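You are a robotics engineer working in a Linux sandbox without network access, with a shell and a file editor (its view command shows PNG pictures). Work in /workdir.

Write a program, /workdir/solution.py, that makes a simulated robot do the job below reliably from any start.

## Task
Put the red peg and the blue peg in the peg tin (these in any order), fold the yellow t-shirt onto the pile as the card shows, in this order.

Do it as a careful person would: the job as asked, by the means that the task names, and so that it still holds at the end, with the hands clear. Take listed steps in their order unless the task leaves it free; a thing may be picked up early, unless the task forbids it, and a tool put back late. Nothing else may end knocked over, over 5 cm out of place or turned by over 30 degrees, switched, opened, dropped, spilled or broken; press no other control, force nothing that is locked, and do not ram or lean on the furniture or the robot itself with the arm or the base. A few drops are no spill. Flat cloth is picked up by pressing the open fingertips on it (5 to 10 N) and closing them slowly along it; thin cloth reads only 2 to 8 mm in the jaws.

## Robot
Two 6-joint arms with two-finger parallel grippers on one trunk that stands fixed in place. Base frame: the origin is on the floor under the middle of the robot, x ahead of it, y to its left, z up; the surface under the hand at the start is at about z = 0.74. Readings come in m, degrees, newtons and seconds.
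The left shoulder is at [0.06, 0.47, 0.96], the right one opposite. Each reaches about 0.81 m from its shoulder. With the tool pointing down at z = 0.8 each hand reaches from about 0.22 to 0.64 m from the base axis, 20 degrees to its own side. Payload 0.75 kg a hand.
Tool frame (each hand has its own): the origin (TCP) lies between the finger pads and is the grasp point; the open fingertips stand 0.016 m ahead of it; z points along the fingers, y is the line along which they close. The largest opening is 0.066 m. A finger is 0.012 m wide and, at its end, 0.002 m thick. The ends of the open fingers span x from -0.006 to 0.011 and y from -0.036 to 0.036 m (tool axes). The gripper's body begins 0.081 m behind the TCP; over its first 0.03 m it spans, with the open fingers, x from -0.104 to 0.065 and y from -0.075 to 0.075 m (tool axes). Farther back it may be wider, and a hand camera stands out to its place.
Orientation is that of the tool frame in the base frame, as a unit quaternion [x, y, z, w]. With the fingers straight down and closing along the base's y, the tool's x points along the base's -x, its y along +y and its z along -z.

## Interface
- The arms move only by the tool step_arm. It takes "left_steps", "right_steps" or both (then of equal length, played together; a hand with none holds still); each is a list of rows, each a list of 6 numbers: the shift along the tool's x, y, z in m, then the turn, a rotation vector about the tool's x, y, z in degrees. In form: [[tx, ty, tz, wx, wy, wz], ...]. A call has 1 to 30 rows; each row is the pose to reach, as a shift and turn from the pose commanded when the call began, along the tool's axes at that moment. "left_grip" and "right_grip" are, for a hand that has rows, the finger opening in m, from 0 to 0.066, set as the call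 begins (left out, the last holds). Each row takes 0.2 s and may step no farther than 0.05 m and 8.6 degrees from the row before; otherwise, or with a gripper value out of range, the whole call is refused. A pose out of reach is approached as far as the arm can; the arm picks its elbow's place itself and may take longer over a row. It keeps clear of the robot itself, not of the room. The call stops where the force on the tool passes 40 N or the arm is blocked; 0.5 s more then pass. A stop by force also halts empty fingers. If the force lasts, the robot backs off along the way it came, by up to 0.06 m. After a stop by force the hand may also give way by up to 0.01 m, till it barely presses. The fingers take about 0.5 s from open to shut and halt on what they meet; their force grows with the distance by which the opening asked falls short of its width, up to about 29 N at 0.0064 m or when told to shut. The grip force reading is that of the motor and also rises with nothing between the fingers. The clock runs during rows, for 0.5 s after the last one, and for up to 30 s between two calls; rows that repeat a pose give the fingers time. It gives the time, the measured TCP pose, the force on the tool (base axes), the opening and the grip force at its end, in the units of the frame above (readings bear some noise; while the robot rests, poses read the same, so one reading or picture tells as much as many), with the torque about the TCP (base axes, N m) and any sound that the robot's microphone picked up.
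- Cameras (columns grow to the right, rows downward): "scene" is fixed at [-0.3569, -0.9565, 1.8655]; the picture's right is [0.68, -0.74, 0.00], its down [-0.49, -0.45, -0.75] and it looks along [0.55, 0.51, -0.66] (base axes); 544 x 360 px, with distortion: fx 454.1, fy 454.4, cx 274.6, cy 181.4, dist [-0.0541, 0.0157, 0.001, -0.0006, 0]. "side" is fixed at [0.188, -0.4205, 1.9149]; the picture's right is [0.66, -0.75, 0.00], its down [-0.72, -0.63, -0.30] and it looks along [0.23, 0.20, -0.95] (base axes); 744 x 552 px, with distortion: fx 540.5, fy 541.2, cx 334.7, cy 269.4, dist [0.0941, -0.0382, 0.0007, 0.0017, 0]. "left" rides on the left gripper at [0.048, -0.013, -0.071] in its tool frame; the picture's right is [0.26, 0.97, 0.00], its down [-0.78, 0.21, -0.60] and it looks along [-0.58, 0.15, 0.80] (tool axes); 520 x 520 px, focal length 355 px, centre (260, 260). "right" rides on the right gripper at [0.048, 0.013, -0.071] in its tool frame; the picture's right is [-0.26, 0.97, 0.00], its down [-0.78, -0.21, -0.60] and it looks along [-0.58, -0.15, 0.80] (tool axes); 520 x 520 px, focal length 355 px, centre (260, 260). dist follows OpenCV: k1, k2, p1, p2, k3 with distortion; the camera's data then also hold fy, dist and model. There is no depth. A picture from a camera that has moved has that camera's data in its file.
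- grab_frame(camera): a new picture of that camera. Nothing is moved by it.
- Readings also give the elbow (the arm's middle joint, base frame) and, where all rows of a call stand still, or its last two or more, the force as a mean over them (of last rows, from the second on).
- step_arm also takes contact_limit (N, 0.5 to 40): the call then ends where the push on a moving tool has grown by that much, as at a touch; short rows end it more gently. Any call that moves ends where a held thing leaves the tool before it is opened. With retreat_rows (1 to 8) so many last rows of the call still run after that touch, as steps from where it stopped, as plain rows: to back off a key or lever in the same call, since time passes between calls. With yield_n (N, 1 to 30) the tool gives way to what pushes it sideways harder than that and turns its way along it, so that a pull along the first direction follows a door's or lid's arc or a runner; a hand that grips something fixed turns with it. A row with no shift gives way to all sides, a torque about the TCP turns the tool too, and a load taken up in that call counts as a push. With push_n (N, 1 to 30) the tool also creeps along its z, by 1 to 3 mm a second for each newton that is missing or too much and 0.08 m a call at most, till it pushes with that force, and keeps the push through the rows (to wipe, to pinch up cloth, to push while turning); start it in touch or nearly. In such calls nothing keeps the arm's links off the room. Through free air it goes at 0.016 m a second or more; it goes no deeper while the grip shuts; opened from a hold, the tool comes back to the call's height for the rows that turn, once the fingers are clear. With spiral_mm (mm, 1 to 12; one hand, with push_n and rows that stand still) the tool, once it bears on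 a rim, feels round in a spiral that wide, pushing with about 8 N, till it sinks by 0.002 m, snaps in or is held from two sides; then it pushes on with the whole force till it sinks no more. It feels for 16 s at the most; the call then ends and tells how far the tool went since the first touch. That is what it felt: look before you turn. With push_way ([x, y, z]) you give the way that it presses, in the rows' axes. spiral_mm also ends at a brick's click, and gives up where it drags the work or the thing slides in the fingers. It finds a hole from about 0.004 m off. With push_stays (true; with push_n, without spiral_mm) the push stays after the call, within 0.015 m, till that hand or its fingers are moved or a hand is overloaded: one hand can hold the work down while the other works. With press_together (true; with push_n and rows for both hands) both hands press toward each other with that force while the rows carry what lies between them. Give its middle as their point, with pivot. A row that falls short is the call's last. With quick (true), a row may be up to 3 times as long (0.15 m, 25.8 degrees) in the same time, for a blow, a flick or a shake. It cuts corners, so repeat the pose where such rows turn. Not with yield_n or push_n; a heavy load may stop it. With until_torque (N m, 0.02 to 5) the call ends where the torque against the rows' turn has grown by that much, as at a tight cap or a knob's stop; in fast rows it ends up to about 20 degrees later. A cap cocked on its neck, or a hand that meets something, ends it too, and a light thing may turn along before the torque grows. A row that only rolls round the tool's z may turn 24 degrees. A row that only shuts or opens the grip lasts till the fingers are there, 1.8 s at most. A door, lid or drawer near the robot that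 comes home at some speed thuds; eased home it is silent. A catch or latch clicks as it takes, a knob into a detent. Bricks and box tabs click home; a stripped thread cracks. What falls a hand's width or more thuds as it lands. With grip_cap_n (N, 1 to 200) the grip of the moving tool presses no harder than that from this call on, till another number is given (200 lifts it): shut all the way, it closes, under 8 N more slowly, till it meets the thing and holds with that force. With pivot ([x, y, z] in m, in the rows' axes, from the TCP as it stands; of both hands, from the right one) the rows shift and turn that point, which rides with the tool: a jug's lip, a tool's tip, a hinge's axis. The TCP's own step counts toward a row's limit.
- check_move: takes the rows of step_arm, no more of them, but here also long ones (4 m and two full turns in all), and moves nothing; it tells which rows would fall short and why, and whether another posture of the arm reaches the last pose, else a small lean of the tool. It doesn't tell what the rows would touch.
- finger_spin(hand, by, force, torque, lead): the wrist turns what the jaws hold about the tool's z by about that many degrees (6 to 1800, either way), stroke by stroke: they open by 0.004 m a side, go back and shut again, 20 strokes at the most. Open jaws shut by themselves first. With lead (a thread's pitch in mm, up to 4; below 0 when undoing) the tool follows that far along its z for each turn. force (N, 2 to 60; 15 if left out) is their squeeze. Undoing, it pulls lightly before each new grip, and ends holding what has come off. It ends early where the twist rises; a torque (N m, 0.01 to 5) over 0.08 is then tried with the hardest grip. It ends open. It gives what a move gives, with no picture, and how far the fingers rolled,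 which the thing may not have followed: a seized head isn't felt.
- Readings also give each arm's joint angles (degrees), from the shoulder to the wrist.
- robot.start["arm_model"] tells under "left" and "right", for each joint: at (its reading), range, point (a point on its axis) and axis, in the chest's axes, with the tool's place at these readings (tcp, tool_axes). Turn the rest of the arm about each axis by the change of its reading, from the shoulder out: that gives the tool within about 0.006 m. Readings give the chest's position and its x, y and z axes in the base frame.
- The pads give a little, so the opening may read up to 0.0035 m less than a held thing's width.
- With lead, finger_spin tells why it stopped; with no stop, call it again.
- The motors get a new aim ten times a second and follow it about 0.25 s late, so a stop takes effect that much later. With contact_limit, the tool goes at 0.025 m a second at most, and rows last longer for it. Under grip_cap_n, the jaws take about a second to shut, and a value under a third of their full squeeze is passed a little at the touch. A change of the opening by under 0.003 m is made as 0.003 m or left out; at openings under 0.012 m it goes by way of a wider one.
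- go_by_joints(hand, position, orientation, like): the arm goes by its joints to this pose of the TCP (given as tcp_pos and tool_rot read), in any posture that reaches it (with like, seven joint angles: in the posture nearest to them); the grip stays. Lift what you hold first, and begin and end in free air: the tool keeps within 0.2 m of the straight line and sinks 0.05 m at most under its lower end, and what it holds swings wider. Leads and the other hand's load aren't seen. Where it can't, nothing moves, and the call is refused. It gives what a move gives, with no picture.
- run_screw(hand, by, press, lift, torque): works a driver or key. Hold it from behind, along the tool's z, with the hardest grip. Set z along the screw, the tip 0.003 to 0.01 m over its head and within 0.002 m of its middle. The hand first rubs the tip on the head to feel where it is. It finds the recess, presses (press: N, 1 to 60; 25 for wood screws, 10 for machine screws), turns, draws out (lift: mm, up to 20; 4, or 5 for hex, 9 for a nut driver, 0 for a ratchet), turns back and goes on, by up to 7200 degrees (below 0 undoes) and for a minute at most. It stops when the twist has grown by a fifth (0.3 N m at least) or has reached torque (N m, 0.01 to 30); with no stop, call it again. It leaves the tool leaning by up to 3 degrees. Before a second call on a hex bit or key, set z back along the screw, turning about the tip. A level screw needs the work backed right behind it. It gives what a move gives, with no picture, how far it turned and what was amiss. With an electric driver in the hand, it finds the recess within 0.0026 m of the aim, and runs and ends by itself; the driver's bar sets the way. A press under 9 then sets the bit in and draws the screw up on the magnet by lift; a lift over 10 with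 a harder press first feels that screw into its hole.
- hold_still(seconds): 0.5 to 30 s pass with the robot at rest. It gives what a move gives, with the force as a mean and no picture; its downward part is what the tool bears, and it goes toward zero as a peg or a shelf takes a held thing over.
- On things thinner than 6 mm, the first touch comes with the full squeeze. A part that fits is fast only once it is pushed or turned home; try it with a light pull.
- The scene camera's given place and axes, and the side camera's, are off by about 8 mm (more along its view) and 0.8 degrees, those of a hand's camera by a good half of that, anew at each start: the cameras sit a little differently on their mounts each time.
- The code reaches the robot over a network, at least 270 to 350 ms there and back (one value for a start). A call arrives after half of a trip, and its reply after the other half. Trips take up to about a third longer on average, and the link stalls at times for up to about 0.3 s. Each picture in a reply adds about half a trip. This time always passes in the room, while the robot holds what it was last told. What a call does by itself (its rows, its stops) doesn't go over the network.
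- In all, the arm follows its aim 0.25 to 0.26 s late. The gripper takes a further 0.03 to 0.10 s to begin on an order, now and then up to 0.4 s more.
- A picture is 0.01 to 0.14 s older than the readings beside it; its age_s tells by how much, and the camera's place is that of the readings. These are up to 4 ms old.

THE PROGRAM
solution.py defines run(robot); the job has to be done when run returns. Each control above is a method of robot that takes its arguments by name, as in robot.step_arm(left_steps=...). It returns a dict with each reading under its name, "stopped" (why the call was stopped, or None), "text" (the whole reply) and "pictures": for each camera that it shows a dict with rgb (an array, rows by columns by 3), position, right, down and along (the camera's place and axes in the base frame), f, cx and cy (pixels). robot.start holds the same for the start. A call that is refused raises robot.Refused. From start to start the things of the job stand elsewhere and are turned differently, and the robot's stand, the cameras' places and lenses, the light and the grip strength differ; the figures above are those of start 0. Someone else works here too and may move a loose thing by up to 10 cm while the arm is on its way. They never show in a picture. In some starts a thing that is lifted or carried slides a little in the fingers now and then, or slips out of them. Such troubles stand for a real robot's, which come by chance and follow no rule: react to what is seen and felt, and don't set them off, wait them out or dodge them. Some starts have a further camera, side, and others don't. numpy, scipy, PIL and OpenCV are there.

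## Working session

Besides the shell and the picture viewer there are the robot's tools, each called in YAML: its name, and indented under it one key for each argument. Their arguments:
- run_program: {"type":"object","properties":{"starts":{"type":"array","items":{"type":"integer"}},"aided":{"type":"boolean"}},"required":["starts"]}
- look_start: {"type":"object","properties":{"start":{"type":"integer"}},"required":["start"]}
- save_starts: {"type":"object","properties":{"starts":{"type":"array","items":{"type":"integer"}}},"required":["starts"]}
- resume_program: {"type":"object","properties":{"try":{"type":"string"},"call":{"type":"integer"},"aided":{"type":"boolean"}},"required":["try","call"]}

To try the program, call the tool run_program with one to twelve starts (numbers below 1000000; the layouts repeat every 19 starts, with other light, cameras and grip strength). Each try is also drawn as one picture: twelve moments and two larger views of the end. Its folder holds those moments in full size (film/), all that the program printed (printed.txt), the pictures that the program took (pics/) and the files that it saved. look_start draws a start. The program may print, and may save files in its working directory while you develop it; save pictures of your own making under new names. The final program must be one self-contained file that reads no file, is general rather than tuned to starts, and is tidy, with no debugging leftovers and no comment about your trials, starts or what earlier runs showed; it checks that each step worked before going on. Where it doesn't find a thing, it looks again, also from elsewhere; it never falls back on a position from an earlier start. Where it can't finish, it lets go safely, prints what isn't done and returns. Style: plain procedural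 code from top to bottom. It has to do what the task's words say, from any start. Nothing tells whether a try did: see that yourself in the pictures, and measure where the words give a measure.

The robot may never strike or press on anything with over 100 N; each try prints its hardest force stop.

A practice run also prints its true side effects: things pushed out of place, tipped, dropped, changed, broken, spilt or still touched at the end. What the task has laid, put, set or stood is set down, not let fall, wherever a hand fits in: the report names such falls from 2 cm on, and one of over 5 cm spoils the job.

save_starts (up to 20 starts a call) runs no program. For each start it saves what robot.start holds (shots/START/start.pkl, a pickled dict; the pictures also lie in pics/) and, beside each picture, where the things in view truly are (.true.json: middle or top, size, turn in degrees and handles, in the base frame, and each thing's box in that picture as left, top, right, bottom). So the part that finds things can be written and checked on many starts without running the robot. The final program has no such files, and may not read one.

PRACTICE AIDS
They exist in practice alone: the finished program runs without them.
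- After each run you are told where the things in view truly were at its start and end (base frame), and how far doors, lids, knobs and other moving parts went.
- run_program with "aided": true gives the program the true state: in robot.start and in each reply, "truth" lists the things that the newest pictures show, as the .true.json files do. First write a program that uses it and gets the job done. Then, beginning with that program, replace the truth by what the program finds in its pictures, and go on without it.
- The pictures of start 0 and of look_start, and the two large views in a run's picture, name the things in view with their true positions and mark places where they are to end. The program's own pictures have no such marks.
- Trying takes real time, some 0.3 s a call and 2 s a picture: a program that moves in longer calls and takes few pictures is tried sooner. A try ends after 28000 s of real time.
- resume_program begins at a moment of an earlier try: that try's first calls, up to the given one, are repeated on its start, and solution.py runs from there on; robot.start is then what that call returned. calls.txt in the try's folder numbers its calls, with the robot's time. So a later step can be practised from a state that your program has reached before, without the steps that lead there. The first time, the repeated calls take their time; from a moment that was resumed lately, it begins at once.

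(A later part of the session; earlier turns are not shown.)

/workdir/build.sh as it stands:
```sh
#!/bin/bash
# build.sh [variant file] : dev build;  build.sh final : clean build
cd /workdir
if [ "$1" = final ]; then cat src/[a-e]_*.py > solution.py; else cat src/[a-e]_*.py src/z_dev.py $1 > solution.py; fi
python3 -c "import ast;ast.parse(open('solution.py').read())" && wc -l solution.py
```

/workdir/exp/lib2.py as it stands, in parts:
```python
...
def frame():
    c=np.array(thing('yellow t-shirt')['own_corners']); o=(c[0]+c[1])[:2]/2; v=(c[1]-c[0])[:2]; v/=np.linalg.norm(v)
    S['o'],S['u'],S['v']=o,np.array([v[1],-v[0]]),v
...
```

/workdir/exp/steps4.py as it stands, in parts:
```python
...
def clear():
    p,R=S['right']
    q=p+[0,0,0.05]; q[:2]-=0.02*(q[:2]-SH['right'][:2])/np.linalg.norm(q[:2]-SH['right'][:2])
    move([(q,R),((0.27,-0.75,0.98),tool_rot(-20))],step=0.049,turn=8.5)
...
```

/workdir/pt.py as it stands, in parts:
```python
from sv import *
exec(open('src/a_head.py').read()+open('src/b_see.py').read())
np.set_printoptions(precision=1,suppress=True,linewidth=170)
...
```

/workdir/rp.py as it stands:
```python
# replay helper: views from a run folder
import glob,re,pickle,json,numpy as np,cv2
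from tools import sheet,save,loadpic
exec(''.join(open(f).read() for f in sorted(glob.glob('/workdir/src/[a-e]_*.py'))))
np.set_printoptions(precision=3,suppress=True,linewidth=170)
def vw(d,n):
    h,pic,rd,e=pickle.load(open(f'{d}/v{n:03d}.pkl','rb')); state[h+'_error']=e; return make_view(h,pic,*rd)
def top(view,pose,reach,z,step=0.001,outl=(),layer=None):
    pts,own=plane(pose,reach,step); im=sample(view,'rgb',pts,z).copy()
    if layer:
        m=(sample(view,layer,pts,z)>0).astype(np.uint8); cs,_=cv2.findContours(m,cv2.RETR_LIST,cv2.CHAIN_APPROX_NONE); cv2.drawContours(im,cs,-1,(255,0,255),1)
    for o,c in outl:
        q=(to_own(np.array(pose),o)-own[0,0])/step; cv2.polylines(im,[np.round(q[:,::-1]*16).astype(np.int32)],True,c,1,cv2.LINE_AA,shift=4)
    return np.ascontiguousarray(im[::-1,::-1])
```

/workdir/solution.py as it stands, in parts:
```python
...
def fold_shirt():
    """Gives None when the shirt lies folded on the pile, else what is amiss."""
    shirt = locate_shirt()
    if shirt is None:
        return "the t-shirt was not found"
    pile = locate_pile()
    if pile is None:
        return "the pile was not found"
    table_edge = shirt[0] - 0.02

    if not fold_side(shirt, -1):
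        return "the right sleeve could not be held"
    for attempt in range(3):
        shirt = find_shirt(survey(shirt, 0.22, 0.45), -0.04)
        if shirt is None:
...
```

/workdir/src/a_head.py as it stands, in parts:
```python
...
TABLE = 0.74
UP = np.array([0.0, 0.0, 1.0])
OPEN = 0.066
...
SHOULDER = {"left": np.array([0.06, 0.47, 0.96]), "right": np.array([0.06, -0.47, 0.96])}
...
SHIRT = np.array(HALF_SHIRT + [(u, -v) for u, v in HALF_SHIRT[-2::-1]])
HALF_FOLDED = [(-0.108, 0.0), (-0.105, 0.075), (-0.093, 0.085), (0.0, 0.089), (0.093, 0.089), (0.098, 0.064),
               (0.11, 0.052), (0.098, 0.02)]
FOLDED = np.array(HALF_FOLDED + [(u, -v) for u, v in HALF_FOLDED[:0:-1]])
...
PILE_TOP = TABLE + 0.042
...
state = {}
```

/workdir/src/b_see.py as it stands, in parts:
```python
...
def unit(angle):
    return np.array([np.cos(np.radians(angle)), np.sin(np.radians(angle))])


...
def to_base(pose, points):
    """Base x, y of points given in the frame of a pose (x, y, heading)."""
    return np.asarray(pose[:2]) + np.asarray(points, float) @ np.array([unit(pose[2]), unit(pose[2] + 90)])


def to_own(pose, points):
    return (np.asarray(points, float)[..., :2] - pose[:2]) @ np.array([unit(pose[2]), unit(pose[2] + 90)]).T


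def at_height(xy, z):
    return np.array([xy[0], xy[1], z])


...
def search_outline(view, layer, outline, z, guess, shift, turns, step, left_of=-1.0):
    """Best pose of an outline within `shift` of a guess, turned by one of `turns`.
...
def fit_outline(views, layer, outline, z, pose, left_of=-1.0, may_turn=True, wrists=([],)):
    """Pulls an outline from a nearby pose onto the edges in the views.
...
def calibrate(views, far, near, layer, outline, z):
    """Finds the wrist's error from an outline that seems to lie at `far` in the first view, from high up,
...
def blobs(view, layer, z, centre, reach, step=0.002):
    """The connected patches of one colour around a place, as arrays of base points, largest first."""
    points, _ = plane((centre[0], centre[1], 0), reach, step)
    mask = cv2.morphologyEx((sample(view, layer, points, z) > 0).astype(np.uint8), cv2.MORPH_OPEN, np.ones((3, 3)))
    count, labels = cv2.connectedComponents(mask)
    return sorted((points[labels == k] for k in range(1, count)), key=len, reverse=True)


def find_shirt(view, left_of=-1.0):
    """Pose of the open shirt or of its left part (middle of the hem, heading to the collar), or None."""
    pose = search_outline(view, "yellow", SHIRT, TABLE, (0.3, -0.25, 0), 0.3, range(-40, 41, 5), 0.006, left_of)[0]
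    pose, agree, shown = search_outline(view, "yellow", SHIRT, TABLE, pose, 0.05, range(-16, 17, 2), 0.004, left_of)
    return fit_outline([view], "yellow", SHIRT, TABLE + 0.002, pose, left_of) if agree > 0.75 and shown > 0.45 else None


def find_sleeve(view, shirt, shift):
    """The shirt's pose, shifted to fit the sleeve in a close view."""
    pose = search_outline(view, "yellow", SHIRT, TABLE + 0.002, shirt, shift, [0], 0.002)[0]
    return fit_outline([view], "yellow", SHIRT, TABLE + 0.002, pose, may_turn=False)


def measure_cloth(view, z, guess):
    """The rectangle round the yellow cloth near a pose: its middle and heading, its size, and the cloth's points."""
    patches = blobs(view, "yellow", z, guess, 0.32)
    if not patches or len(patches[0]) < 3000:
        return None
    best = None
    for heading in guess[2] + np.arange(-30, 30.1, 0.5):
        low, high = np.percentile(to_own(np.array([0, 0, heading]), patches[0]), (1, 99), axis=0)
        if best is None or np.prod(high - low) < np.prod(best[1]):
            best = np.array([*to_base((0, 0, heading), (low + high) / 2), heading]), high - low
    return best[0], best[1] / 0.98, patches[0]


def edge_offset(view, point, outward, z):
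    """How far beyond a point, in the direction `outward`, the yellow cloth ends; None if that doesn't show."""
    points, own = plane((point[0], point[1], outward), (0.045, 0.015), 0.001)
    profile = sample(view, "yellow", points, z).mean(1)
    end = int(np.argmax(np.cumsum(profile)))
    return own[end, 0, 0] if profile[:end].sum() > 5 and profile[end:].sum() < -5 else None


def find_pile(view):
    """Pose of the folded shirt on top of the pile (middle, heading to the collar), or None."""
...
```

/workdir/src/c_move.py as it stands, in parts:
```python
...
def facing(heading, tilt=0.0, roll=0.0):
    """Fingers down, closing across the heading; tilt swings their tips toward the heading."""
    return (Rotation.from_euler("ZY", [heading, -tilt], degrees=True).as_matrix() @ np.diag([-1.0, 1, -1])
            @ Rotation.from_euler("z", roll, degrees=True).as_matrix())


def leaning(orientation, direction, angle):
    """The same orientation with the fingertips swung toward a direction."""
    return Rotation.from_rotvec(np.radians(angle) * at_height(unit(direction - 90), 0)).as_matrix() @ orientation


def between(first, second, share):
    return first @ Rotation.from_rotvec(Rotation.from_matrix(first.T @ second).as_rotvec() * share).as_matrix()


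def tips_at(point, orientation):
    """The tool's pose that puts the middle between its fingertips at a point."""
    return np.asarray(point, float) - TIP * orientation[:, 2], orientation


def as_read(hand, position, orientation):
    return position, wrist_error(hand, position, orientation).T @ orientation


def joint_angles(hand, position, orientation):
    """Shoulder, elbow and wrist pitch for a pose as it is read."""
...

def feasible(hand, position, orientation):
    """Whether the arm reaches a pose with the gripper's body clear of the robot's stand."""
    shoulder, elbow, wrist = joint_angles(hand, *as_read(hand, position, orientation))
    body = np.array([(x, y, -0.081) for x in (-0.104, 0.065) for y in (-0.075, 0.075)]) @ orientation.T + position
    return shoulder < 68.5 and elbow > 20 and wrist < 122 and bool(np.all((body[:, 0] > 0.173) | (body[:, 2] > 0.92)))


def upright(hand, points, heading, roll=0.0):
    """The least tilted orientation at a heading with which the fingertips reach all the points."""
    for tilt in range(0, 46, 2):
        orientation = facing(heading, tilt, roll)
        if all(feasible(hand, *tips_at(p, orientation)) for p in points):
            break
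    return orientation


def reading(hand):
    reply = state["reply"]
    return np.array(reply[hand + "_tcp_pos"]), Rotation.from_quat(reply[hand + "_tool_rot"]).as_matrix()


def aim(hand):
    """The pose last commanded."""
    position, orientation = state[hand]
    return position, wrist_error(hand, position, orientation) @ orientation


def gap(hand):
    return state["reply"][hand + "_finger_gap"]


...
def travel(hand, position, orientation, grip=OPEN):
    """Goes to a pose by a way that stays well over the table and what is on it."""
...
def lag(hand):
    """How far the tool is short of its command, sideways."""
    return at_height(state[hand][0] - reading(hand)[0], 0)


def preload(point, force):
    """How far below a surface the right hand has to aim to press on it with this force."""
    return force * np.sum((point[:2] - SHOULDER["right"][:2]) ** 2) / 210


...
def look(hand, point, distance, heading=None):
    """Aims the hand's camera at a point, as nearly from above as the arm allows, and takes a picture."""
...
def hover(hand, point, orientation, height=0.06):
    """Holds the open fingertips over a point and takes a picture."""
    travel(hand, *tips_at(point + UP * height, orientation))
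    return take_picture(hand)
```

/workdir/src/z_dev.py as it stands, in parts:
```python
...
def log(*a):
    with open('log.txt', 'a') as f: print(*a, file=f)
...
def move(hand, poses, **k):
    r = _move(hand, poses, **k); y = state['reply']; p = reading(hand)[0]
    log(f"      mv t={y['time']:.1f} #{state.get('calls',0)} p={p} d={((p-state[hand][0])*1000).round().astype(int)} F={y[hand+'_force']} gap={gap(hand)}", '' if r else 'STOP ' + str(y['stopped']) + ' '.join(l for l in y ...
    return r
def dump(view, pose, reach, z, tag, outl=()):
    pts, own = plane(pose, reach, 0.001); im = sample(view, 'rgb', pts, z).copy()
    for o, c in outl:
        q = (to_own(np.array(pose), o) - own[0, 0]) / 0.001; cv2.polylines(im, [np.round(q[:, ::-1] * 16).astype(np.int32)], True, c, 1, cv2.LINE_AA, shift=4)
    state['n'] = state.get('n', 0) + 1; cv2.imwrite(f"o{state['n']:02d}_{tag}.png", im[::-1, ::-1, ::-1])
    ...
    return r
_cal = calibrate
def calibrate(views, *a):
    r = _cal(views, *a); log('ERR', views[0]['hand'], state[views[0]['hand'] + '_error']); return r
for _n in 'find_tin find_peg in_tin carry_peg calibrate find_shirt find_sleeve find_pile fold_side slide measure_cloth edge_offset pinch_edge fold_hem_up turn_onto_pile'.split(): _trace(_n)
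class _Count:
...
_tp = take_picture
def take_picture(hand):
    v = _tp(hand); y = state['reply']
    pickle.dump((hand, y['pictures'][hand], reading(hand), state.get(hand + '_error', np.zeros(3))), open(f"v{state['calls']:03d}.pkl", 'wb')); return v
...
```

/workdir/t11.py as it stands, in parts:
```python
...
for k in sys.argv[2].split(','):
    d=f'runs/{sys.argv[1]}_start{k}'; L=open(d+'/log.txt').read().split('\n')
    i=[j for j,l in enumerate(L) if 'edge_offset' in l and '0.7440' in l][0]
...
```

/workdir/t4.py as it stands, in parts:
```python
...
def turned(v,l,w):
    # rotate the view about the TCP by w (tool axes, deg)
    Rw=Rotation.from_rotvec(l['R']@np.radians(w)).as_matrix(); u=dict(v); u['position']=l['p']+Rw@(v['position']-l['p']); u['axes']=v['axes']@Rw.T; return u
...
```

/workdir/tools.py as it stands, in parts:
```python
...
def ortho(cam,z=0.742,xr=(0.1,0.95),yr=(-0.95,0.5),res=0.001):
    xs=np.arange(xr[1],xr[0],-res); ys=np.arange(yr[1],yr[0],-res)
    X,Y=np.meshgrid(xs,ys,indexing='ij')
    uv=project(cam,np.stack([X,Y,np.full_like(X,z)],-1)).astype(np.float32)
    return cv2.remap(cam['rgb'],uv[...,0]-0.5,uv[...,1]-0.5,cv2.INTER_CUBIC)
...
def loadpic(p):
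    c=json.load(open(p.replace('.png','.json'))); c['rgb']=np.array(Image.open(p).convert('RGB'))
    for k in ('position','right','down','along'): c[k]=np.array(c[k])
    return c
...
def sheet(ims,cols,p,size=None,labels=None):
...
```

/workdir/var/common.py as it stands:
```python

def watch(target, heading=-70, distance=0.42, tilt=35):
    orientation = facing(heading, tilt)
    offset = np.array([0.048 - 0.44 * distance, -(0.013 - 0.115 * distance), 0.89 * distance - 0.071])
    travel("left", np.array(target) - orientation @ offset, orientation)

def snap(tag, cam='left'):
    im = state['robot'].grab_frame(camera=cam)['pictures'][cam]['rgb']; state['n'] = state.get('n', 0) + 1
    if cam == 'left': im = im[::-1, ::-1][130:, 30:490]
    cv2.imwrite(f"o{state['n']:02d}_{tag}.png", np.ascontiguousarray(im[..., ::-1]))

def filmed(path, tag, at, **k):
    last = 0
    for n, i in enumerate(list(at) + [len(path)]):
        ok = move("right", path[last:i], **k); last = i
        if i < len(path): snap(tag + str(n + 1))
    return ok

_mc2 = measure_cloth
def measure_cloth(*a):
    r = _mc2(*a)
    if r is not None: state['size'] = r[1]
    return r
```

View /workdir/v/a.png

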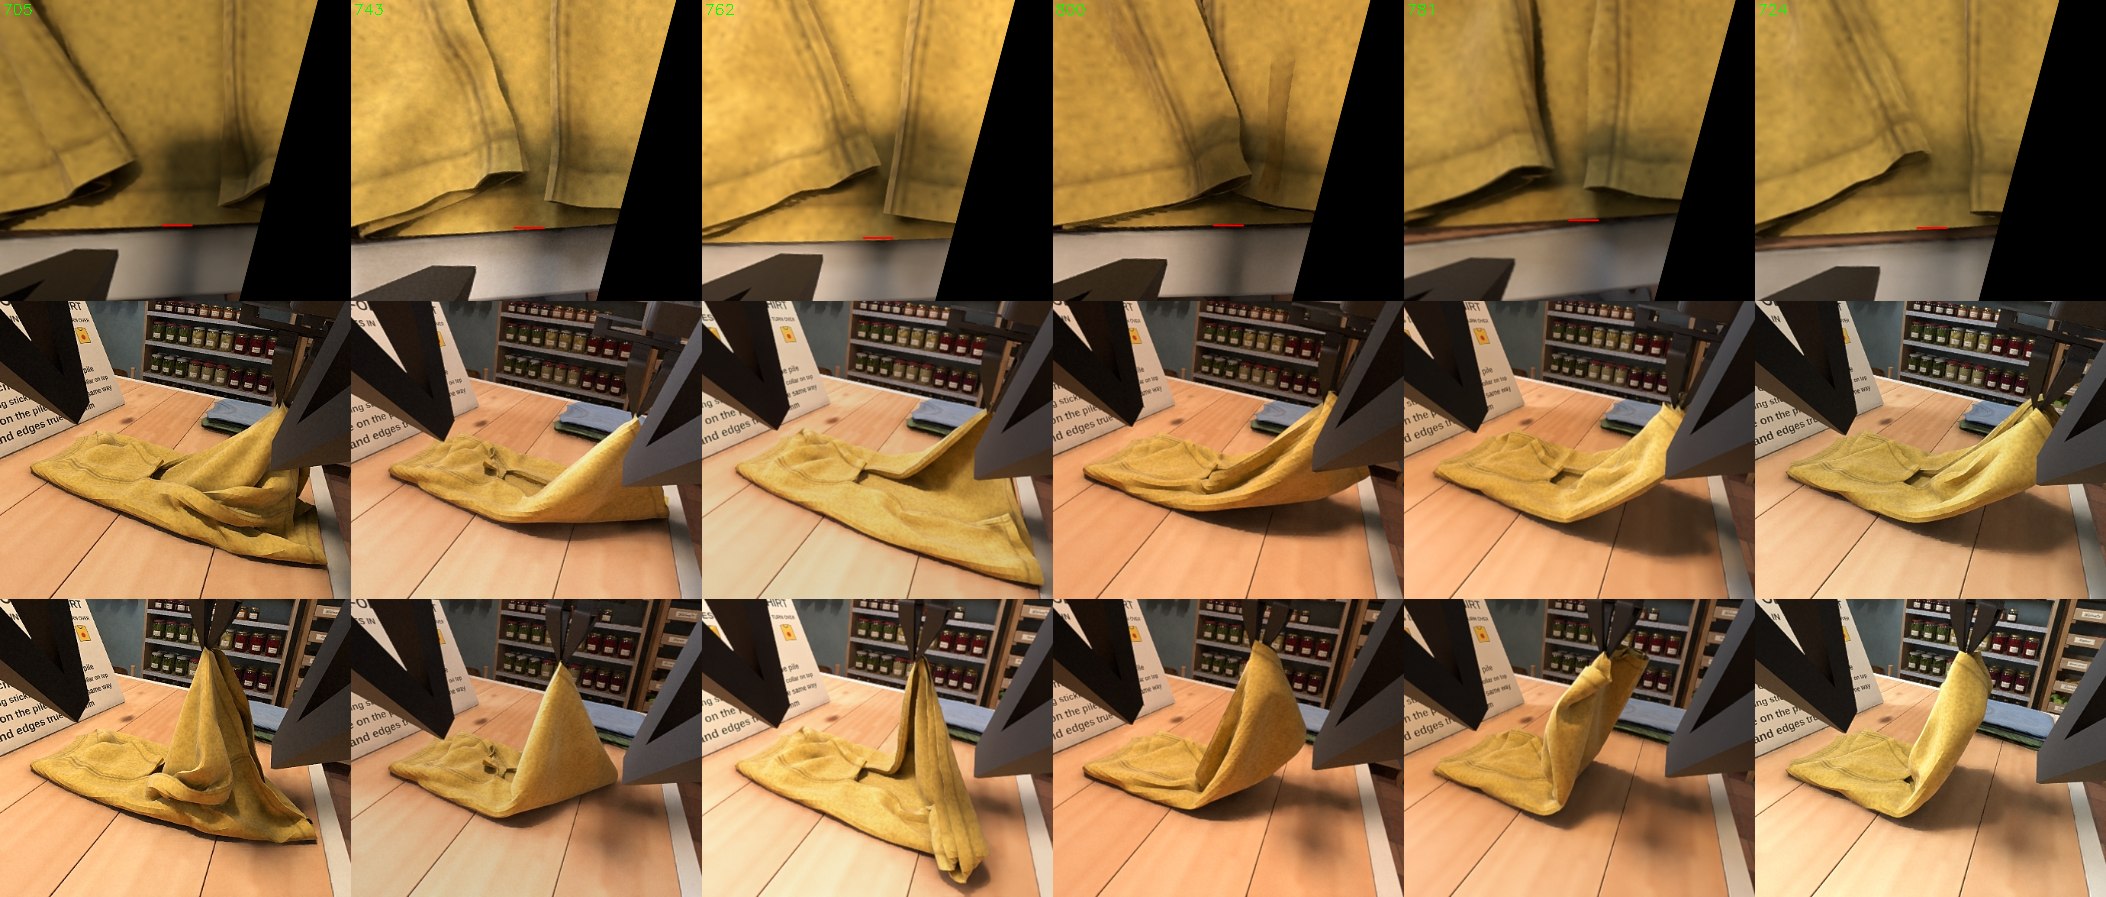

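```bash
cd /workdir && cat > fin.py <<'E'
# fin.py RUN starts : last right-camera picture, raw, plus the scene crop
import sys
from rp import *
ims=[]
for k in sys.argv[2].split(','):
    d=f'runs/{sys.argv[1]}_start{k}'; f=sorted(glob.glob(d+'/v*.pkl'))[-1]
    h,pic,rd,e=pickle.load(open(f,'rb')); im=np.ascontiguousarray(pic['rgb'][::-1,::-1][110:470,90:430]); cv2.putText(im,k,(2,14),0,0.5,(0,255,0),1); ims.append(cv2.resize(im,None,fx=1.3,fy=1.3))
cv2.imwrite('v/a.png',np.hstack(ims)[...,::-1])
E
python3 fin.py 017 724,781,819,838; ls runs/017_start819/film
```

```text
00_0s.png
01_15s.png
02_34s.png
03_46s.png
04_65s.png
05_76s.png
06_95s.png
07_110s.png
08_132s.png
09_147s.png
10_174s.png
11_184s.png
```

View /workdir/v/a.png

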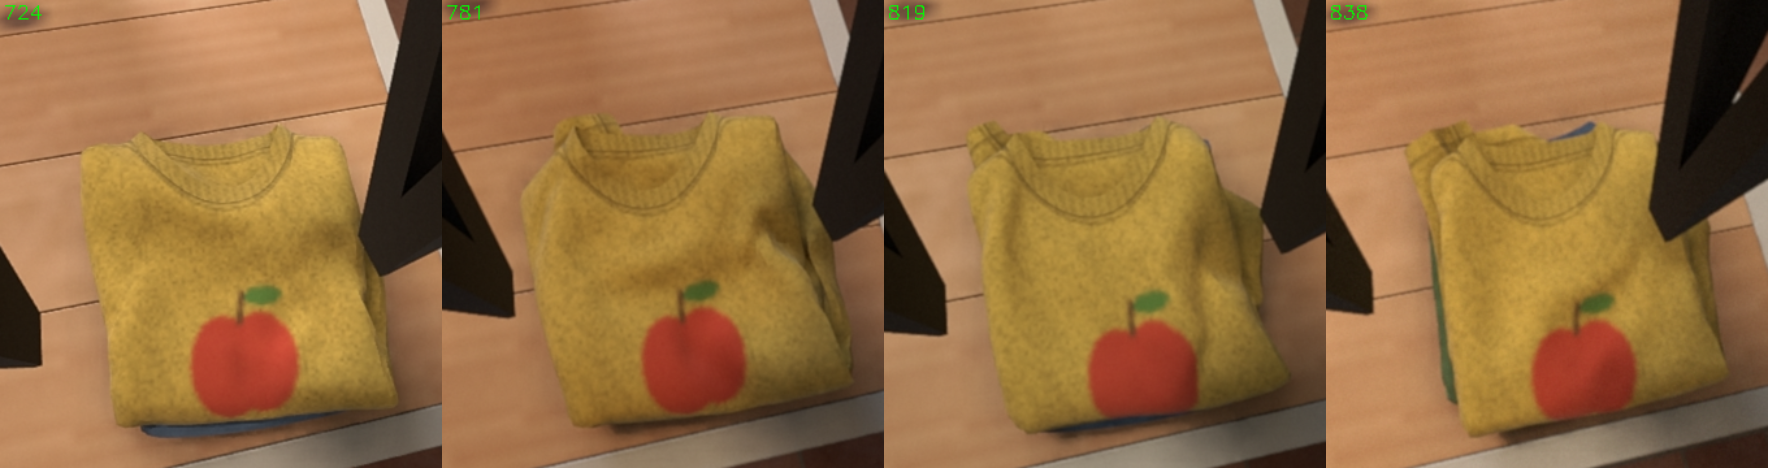

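```bash
cd /workdir && cat > t12.py <<'E'
from tools import *
ims=[];lab=[]
for k in (0,5,1,4,18,12):
    p=loadpic(f'shots/{k}/pics/000_scene.png') if os.path.exists(f'shots/{k}/pics/000_scene.png') else None
    im=ortho(p,z=0.74,xr=(0.1,0.95),yr=(-0.95,0.3),res=0.002).copy()
    for x in np.arange(0.2,0.95,0.1): cv2.line(im,(0,int((0.95-x)/0.002)),(im.shape[1],int((0.95-x)/0.002)),(255,255,255),1)
    for y in np.arange(-0.8,0.3,0.2): cv2.line(im,(int((0.3-y)/0.002),0),(int((0.3-y)/0.002),im.shape[0]),(255,255,255),1)
    ims.append(im); lab.append(str(k))
sheet(ims,3,'v/a.png',labels=lab)
E
sed -i '1i import os' t12.py; python3 t12.py
```

```text
(no output)
```

View /workdir/v/a.png

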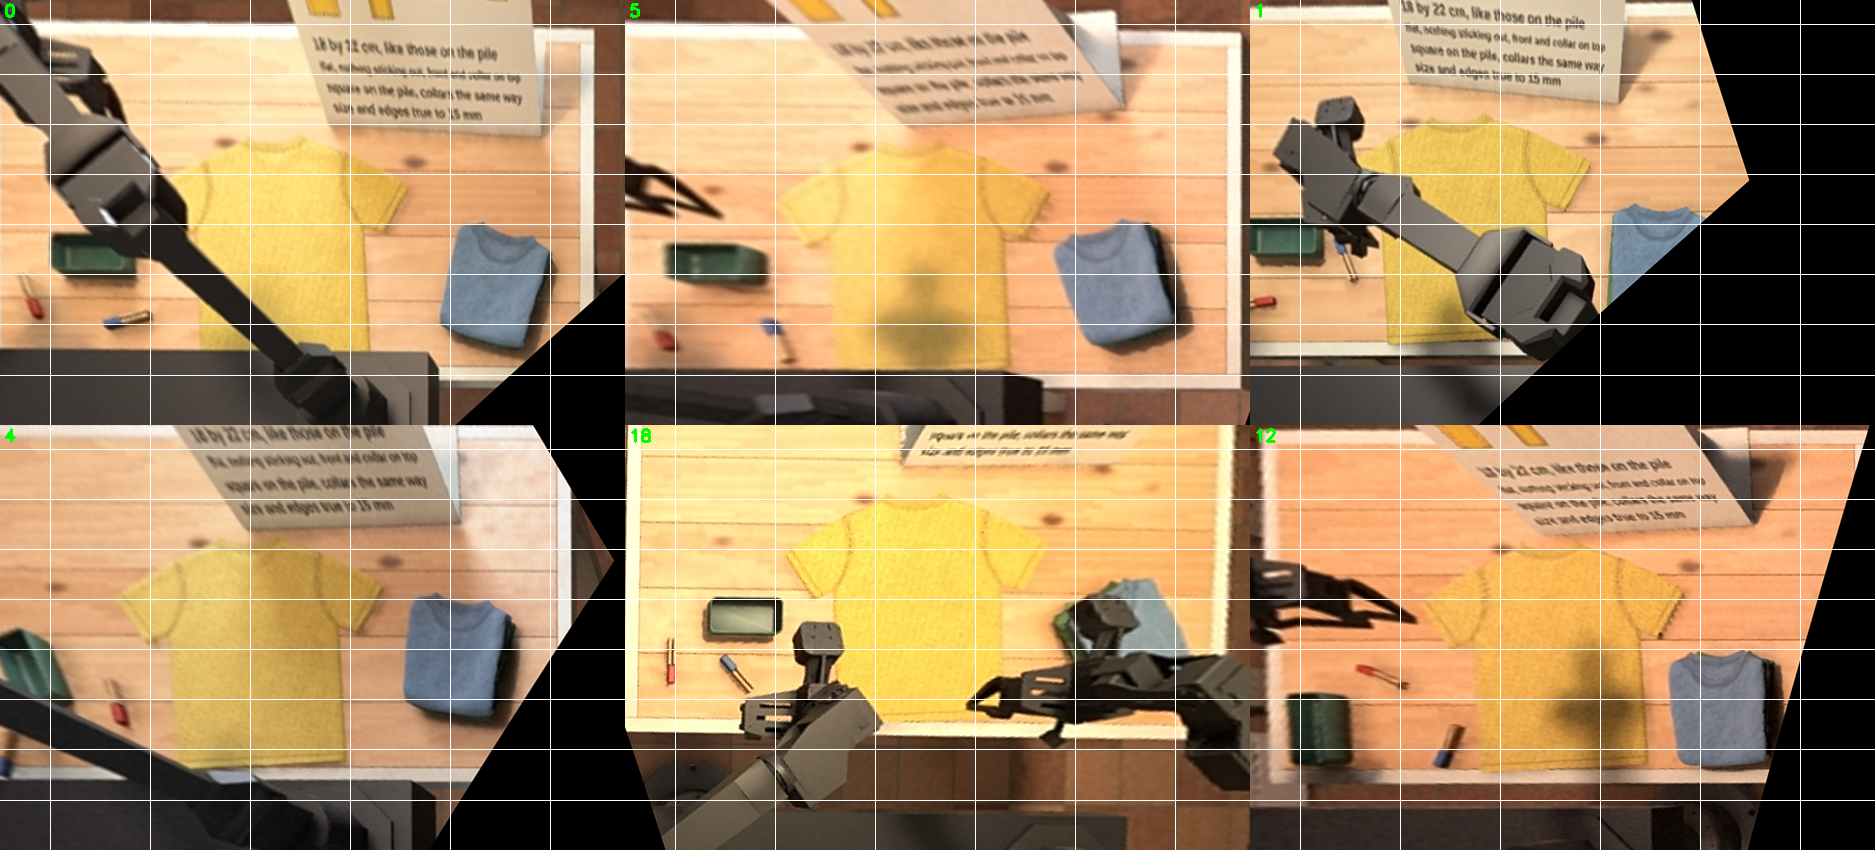

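```bash
cd /workdir && cp src/e_shirt.py exp/e_shirt_old.py && python3 - <<'E'
s=open('src/c_move.py').read()
old=s[s.index('def feasible'):s.index('def reading')]
new='''def feasible(hand, position, orientation):
    """Whether the arm reaches a pose with the gripper's body clear of the robot's stand."""
    read = as_read(hand, position, orientation)[1]
    shoulder, elbow, wrist = joint_angles(hand, position, read)
    corners = np.array([(x, y, -0.081) for x in (-0.104, 0.065) for y in (-0.075, 0.075)])
    body = np.concatenate([corners @ orientation.T, corners @ read.T]) + position
    return shoulder < 68 and elbow > 21 and wrist < 122 and bool(np.all((body[:, 0] > 0.175) | (body[:, 2] > 0.92)))


def upright(hand, points, heading, roll=0.0, tilt=0.0):
    """The orientation at a heading, as near to a tilt as may be, with which the fingertips reach all the points."""
    choices = [facing(heading, tilt + change, roll) for change in sorted(range(-20, 46), key=abs)]
    return next((c for c in choices if all(feasible(hand, *tips_at(p, c)) for p in points)), choices[0])


'''
s=s.replace(old,new)
old=s[s.index('def preload'):s.index('def take_picture')]
new='''def press(position, orientation, force):
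    """Lowers the right hand, coming from just above, till it presses with this force at about this pose.

    Gives the offset from that pose that it is then aiming at.
    """
    softness = np.sum((position - SHOULDER["right"])[:2] ** 2) / 210
    move("right", [(position + UP * 0.012, orientation)], step=0.012)
    idle = state["reply"]["right_force"][2]
    offset = 0.7 * lag("right") - UP * 0.6 * force * softness
    for _ in range(8):
        move("right", [(position + offset, orientation)], step=0.006)
        missing = force - max(state["reply"]["right_force"][2] - idle, 0)
        if missing < 2:
            break
        offset = offset - UP * np.clip(missing * softness, 0.002, 0.008)
    return aim("right")[0] - position


'''
s=s.replace(old,new)
open('src/c_move.py','w').write(s)

s=open('src/b_see.py').read()
old=s[s.index('def find_sleeve'):s.index('def measure_cloth')]
new='''def find_sleeve(view, shirt, side, turns=(0,)):
    """The pose of a shirt whose sleeve would lie as it does in a close view, or None."""
    fits = [search_outline(view, "yellow", SHIRT, TABLE + 0.002, turned(shirt, SLEEVE_GRIP * [1, side], angle), 0.05, [0], 0.002)
            for angle in turns]
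    pose, agree, _ = max(fits, key=lambda fit: fit[1])
    return fit_outline([view], "yellow", SHIRT, TABLE + 0.002, pose, may_turn=len(turns) > 1) if agree > 0.8 else None


'''
s=s.replace(old,new)
s=s.replace('''def at_height(xy, z):''','''def turned(pose, point, angle):
    """A pose turned about a point of its own frame."""
    return np.array([*(to_base(pose, point) - to_base((0, 0, pose[2] + angle), point)), pose[2] + angle])


def at_height(xy, z):''')
s=s.replace('''    patches = blobs(view, "yellow", z, guess, 0.32)''','''    view["printed"] = np.maximum(view["yellow"], view["red"])
    patches = blobs(view, "printed", z, guess, 0.32)''')
open('src/b_see.py','w').write(s)

s=open('src/a_head.py').read()
s=s.replace('''HALF_FOLDED =''','''NECK = np.array([0.44, 0.06])                   # the left end of the collar
SLEEVE_GRIP = np.array([0.317, 0.209])          # the place pinched on the left sleeve
SLEEVE_ANGLE = 27.3
HALF_FOLDED =''',1)
open('src/a_head.py','w').write(s)
E
cat > src/e_shirt.py <<'E'


# ---------------------------------------------------------------- shirt

OPT = dict(F=0.086, cv=0.022, hem_end=0.348, ht=6, dist=0.39, h=0.15, over=0.10, a1=42, follow=0.7, extra=0.008, du=0.0, lead=0.19)


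def on(pose, u, v, height=0.0):
    """The base point over a place given in a pose's frame."""
    return at_height(to_base(pose, (u, v)), TABLE + height)


def way(heading):
    return at_height(unit(heading), 0)


def arc(start, end, first, last, rise, count):
    """Fingertip poses along a half ellipse from one point to another."""
    shares = np.linspace(0, 1, count + 1)[1:]
    return [tips_at(start + (end - start) * (1 - np.cos(np.pi * s)) / 2 + UP * rise * np.sin(np.pi * s),
                    between(first, last, (1 - np.cos(np.pi * s)) / 2)) for s in shares]


def holds_cloth():
    return gap("right") > 0.0012


def let_go(shift, opening):
    """Opens the right hand a little and brushes the fingers off the cloth."""
    position, orientation = aim("right")
    move("right", [(position, orientation), (position + shift, orientation)], step=0.011, grip=opening)
    position, orientation = aim("right")
    move("right", [(position + UP * 0.03, orientation)], step=0.03)


def survey(pose, u, distance):
    return look("right", on(pose, u, 0), distance, pose[2] + 8)


def close_edge(edge, outward, orientation, z):
    """Looks at an edge of the cloth from just over it and gives where it really is."""
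    view = hover("right", edge - 0.015 * way(outward), orientation, 0.065)
    offset = edge_offset(view, edge, outward, z)
    return edge if offset is None else edge + offset * way(outward)


def pinch_edge(edge, inward, orientation, opening, follow, stages):
    """With one finger on the table just outside an edge and one on the cloth, scoops up all its layers.

    While the fingers close, the hand follows the inner one by this share.  Gives the point where they meet.
    """
    across = orientation[:, 1] * -np.sign(orientation[:, 1] @ inward)

    def outer_tip(width):
        return edge + inward * ((opening - width) * -(across @ inward) * follow - 0.01)

    def stance(width, offset):
        return tips_at(outer_tip(width) - across * width / 2 + offset, orientation)

    move("right", [stance(opening, UP * 0.03)], grip=opening)
    offset = press(*stance(opening, 0), 7)
    for width in opening * np.array(stages):
        move("right", [stance(width, offset)], step=0.02, grip=width)
    move("right", [stance(0.006, offset)], step=0.02, grip=0.0, hold=2)
    return outer_tip(0.006)


def pinch_flat(grip, inward, orientation):
    """Lays the open fingertips astride a flat edge, sweeps the outer one in to `grip` and pinches there."""
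    position = tips_at(grip - 0.02 * inward, orientation)[0]
    move("right", [(position + UP * 0.03, orientation)], grip=0.04)
    offset = press(position, orientation, 6)
    move("right", [(position + offset + 0.02 * inward, orientation)], step=0.007, hold=1)
    move("right", [], grip=0.0, hold=3)
    if not holds_cloth():
        let_go(UP * 0.02, 0.04)
        return False
    return True


def slide(pose, goal, u, v, height):
    """Lays the open fingertips on the cloth at (u, v) and slides it over the table from one pose to another."""
    start, end = on(pose, u, v, height), on(goal, u, v, height)
    first, last = upright("right", [start, start + UP * 0.05], pose[2]), upright("right", [end], goal[2])
    travel("right", *tips_at(start + UP * 0.045, first))
    move("right", [tips_at(start, first)], step=0.012)
    end = end + 0.008 * (end - start) / max(np.linalg.norm(end - start), 0.02)
    move("right", [tips_at(end, last)], step=0.02, hold=1)
    move("right", [tips_at(end + UP * 0.045, last)], step=0.025)


def over_sleeve(shirt, side):
    """A close view of a sleeve.  side: 1 left, -1 right."""
    heading = shirt[2] + SLEEVE_ANGLE * side
    point = on(shirt, *SLEEVE_GRIP * [1, side]) + 0.02 * way(heading + 90 * side) - 0.03 * way(heading)
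    return hover("right", point, upright("right", [point + UP * 0.1], heading), 0.1)


def locate_shirt():
    """Finds the open shirt, and calibrates the right wrist on it."""
    for spot in ((0.42, -0.25), (0.45, -0.1), (0.45, -0.4), (0.55, -0.25)):
        shirt = find_shirt(look("right", at_height(spot, TABLE), 0.5, 12))
        if shirt is None:
            continue
        close = over_sleeve(shirt, -1)
        near = find_sleeve(close, shirt, -1)
        if near is None:
            continue
        left = look("right", on(near, 0.26, 0.19), 0.3)
        above = survey(near, 0.2, 0.48)
        far = find_shirt(above)
        if far is not None:
            return calibrate([above, close, left], far, near, "yellow", SHIRT, TABLE + 0.002)
    return None


def locate_pile():
    """Finds the pile from above, then from nearer."""
    for spot in ((0.44, -0.66), (0.44, -0.52), (0.5, -0.8), (0.58, -0.6)):
        pile = find_pile(look("right", at_height(spot, TABLE), 0.42))
        if pile is not None:
            pile = find_pile(look("right", at_height(pile, PILE_TOP), 0.3, pile[2] + 5))
        if pile is not None:
            return pile
    return None


def fold_corner(shirt, side):
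    """Takes a corner of the hem to just beyond the shirt's middle."""
    inward = way(shirt[2] - 90 * side)
    edge = on(shirt, 0.035, 0.167 * side)
    first = upright("right", [edge + UP * z + inward * d for z in (-0.01, 0.06) for d in (0, 0.03)], shirt[2])
    for _ in range(3):
        grip = close_edge(edge, shirt[2] + 90 * side, first, TABLE + 0.002) + 0.025 * inward
        if pinch_flat(grip, inward, first):
            end = grip + (0.167 - 0.05 + OPT["cv"]) * inward + UP * 0.015
            move("right", arc(grip + UP * 0.006, end, first, upright("right", [end + 0.03 * inward], shirt[2]), 0.03, 6), step=0.02)
            held = holds_cloth()
            let_go(0.03 * inward + UP * 0.004, 0.02)
            return held
    return False


def fold_sleeve(shirt, side):
    """Lays a sleeve, which has swung toward the hem with its corner, on the shirt's middle."""
    seen = turned(shirt, NECK * [1, side], 17 * side)
    for _ in range(3):
        found = find_sleeve(over_sleeve(seen, side), seen, side, range(-18, 19, 3))
        if found is None:
            continue
        seen = found
        heading = seen[2] + SLEEVE_ANGLE * side
        grip, inward = on(seen, *SLEEVE_GRIP * [1, side]), way(heading - 90 * side)
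        first = upright("right", [grip - UP * 0.015 - inward * d for d in (0, 0.02)], heading)
        if pinch_flat(grip, inward, first):
            reach = SLEEVE_GRIP[1] - OPT["F"]
            end = on(shirt, SLEEVE_GRIP[0] - 0.005, (OPT["F"] - reach + 0.02) * side, 0.017)
            beyond, brush = end + 0.008 * way(shirt[2]) + UP * 0.007, 0.03 * way(shirt[2] - 90 * side) + UP * 0.004
            last = upright("right", [beyond, end + brush], shirt[2] - SLEEVE_ANGLE * side)
            move("right", arc(grip + UP * 0.008, beyond, first, last, 0.4 * reach, 8) + [tips_at(end, last)], step=0.02)
            held = holds_cloth()
            let_go(brush, 0.02)
            return held
    return False


def working_place(shirt, pile):
    """Where the half folded shirt should lie so that its left sleeve and its hem are within reach."""
    goal = shirt.copy()
    goal[0] = max(goal[0], 0.235)
    corners = to_base(pile, FOLDED)
    while (np.linalg.norm(to_base(goal, SLEEVE_GRIP) - SHOULDER["right"][:2]) > 0.645
           and to_own(goal, corners)[:, 1].max() < -0.15):
        goal[1] -= 0.005
    return goal


def fold_hem_up(strip, length):
    """Pinches the hem's middle and takes it in a high arc to the shoulders."""
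    hem, along = on(strip, -length / 2, 0, 0.001), way(strip[2])
    for _ in range(3):
        hem = close_edge(hem, strip[2] + 180, upright("right", [hem + 0.015 * along + UP * 0.065], strip[2], -90), TABLE + 0.004)
        first = upright("right", [hem + 0.012 * along], strip[2], -90, OPT["ht"])
        grip = pinch_edge(hem, along, first, 0.05, 0.8, [0.5])
        if gap("right") > 0.002:
            break
        let_go(UP * 0.02, 0.05)
    else:
        return False
    end = hem + along * (OPT["hem_end"] + 0.025) - (grip - hem) + UP * 0.03
    last = upright("right", [end + 0.03 * along], strip[2], -90)
    move("right", arc(grip + UP * 0.007, end, first, last, 0.19, 10), step=0.03)
    held = holds_cloth()
    let_go(0.03 * along + UP * 0.008, 0.025)
    return held


def turning_place(pile, table_edge):
    """Where the folded shirt should lie before it is turned over: square with the pile, on its left."""
    goal = np.array([*to_base(pile, (0, OPT["dist"])), pile[2]])
    goal[0] += max(0.0, table_edge - to_base(goal, FOLDED)[:, 0].min())
    return goal


def turning_path(packet, width, depth, pile, tilt):
    """Tool poses that stand the folded shirt up on its right edge and draw it, turned over, onto the pile."""
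    span = width - depth
    stops = [(packet, -width / 2 + span * np.cos(a), 0.005 + OPT["h"] * np.sin(a), -20 + 30 * a / (np.pi / 2))
             for a in np.radians([0, 20, 40, 60, 75, 90])]
    stops += [(pile, v, z, OPT["a1"] * share) for v, z, share in OPT["via"]]
    stops += [(pile, depth - width / 2 - OPT["extra"], 0.06, OPT["a1"]), (pile, -width / 2 - OPT["extra"] - 0.015, 0.07, OPT["a1"])]
    return [tips_at(on(pose, OPT["du"], v, z), leaning(facing(pose[2], tilt), pose[2] + 90, lean)) for pose, v, z, lean in stops]


def turn_onto_pile(packet, width, pile):
    """Pinches the folded shirt's left edge, swings it up and over, and lays it down across the pile."""
    for tilt in range(0, 41, 2):
        path = turning_path(packet, width, 0.028, pile, tilt)
        if all(feasible("right", *pose) for pose in path):
            break
    first, inward = path[0][1], way(packet[2] - 90)
    for _ in range(3):
        edge = close_edge(on(packet, OPT["du"], width / 2, 0.001), packet[2] + 90, first, TABLE + 0.008)
        grip = pinch_edge(edge, inward, first, OPEN, OPT["follow"], [0.66, 0.36])
        if gap("right") > 0.004:
            break
        let_go(UP * 0.02, OPEN)
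    else:
        return False
    packet = np.array([*(edge + inward * width / 2)[:2], packet[2]])
    path = turning_path(packet, width, (grip - edge) @ inward, pile, tilt)
    move("right", path[1:-1], step=0.03)
    held = holds_cloth()
    let_go(path[-1][0] - path[-2][0], 0.035)
    return held


def fold_shirt():
    """Gives None when the shirt lies folded on the pile, else what is amiss."""
    pile = locate_pile()
    shirt = locate_shirt()
    if shirt is None:
        return "the t-shirt was not found"
    pile = locate_pile()
    if pile is None:
        return "the pile was not found"
    table_edge = shirt[0] - 0.02

    if not (fold_corner(shirt, -1) and fold_sleeve(shirt, -1)):
        return "the right side could not be folded in"
    for attempt in range(3):
        shirt = find_shirt(survey(shirt, 0.19, 0.48), -0.04)
        if shirt is None:
            return "the t-shirt lost its shape in the first fold"
        goal = working_place(shirt, pile)
        if np.linalg.norm(goal[:2] - shirt[:2]) < 0.025 or attempt == 2:
            break
        slide(shirt, goal, 0.24, -0.04, -0.002)
        shirt = goal
    if not (fold_corner(shirt, 1) and fold_sleeve(shirt, 1)):
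        return "the left side could not be folded in"

    strip = np.array([*to_base(shirt, (0.22, 0)), shirt[2]])
    for attempt in range(3):
        found = measure_cloth(survey(strip, -0.03, 0.48), TABLE + 0.006, strip)
        if found is None:
            return "the t-shirt was lost from sight"
        strip, size, _ = found
        short = 0.258 - on(strip, -size[0] / 2, 0)[0]
        if short < 0.006 or attempt == 2:
            break
        slide(strip, strip + [short, 0, 0], 0, 0, 0.0)
    if not fold_hem_up(strip, size[0]):
        return "the hem could not be held"

    packet = np.array([*to_base(strip, (0.11, 0)), strip[2]])
    goal = turning_place(pile, table_edge)
    for attempt in range(3):
        found = measure_cloth(survey(packet, 0, 0.36), TABLE + 0.012, packet)
        if found is None:
            return "the t-shirt was lost from sight"
        packet, size, _ = found
        if (np.linalg.norm(goal[:2] - packet[:2]) < 0.03 and abs(goal[2] - packet[2]) < 10) or attempt == 2:
            break
        slide(packet, goal, 0, 0, 0.006)
        packet = goal
    pile = find_pile(look("right", at_height(pile, PILE_TOP), 0.3, pile[2] + 5))
    if pile is None:
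        pile = locate_pile()
    if not turn_onto_pile(packet, size[1], pile):
        return "the folded t-shirt could not be held"
    found = measure_cloth(look("right", at_height(pile, PILE_TOP), 0.36, pile[2] + 5), PILE_TOP + 0.012, pile)
    return None


def run(robot):
    state.clear()
    state.update(robot=robot, reply=robot.start)
    for hand in SHOULDER:
        state[hand] = reading(hand)
    travel("right", np.array([0.36, -0.45, 1.08]), facing(0))
    for colour in put_pegs_in_tin():
        print("Not done: the", colour, "peg is not in the tin.")
    travel("left", np.array([0.33, 0.4, 1.05]), facing(0))
    problem = fold_shirt()
    if problem:
        print("Not done:", problem + ".")
E
python3 - <<'E'
s=open('/workdir/src/e_shirt.py').read()
s=s.replace('''    pile = locate_pile()
    shirt = locate_shirt()''','''    shirt = locate_shirt()''')
open('/workdir/src/e_shirt.py','w').write(s)
s=open('/workdir/src/z_dev.py').read()
s=s.replace("fold_side slide","fold_corner fold_sleeve press slide")
s=s.replace("_cal = calibrate","""_fsl = find_sleeve
def find_sleeve(view, shirt, side, *a):
    r = _fsl(view, shirt, side, *a)
    if a: dump(view, (*to_base(shirt, (0.3, 0.19 * side)), shirt[2]), (0.11, 0.11), TABLE + .003, 'sl' + 'RxL'[side + 1], [(to_base(shirt, SHIRT), (255, 0, 0))] + ([] if r is None else [(to_base(r, SHIRT), (0, 0, 255))]))
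    return r
_cal = calibrate""")
open('/workdir/src/z_dev.py','w').write(s)
E
cat > var/v4.py <<'E'

def variant():
    global put_pegs_in_tin
    put_pegs_in_tin = lambda: []
    n = K // 19 % 3
    OPT.update([dict(dist=0.39, h=0.15, via=[(0.19, 0.10, 1), (0.05, 0.10, 1), (-0.02, 0.092, 1)]),
                dict(dist=0.30, h=0.155, via=[(0.12, 0.14, 0.7), (0.03, 0.115, 1), (-0.03, 0.09, 1)], follow=0.85),
                dict(dist=0.25, h=0.165, via=[(0.10, 0.17, 0.5), (0.02, 0.14, 1), (-0.04, 0.095, 1)], follow=1.0)][n])
    log('VARIANT', n, OPT)
E
./build.sh "var/common.py var/v4.py"
cat > t13.py <<'E'
from rp import *
OPT.update(via=[(0.19, 0.10, 1), (0.05, 0.10, 1), (-0.02, 0.092, 1)])
for k,p,e in ((0,(0.344,-0.709,-15),.18),(1,(0.393,-0.515,-4),.23),(3,(0.517,-0.669,27),.28),(5,(0.367,-0.737,18),.18),(6,(0.545,-0.689,5),.28),(9,(0.523,-0.752,3),.28),(13,(0.48,-0.703,20),.23),(15,(0.498,-0.577,23),.23),(18,(0.509,-0.669,29),.33)):
    p=np.array(p); out=[]
    for a1 in (42,30,20):
        OPT['a1']=a1; g=turning_place(p,e)
        out.append(next((t for t in range(0,41,2) if all(feasible('right',*q) for q in turning_path(g,0.175,0.028,p,t))),None))
    print(k,g,out)
E
python3 t13.py
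```

```text
982 solution.py
0 [  0.445  -0.332 -15.   ] [0, 0, 0]
1 [ 0.42  -0.126 -4.   ] [6, 6, 6]
3 [ 0.408 -0.322 27.   ] [None, None, 30]
5 [ 0.303 -0.366 18.   ] [None, 4, 0]
6 [ 0.511 -0.3    5.   ] [38, 26, 16]
9 [ 0.503 -0.363  3.   ] [None, 38, 26]
13 [ 0.354 -0.337 20.   ] [None, 34, 18]
15 [ 0.356 -0.218 23.   ] [18, 4, 0]
18 [ 0.458 -0.328 29.   ] [None, None, 30]
```

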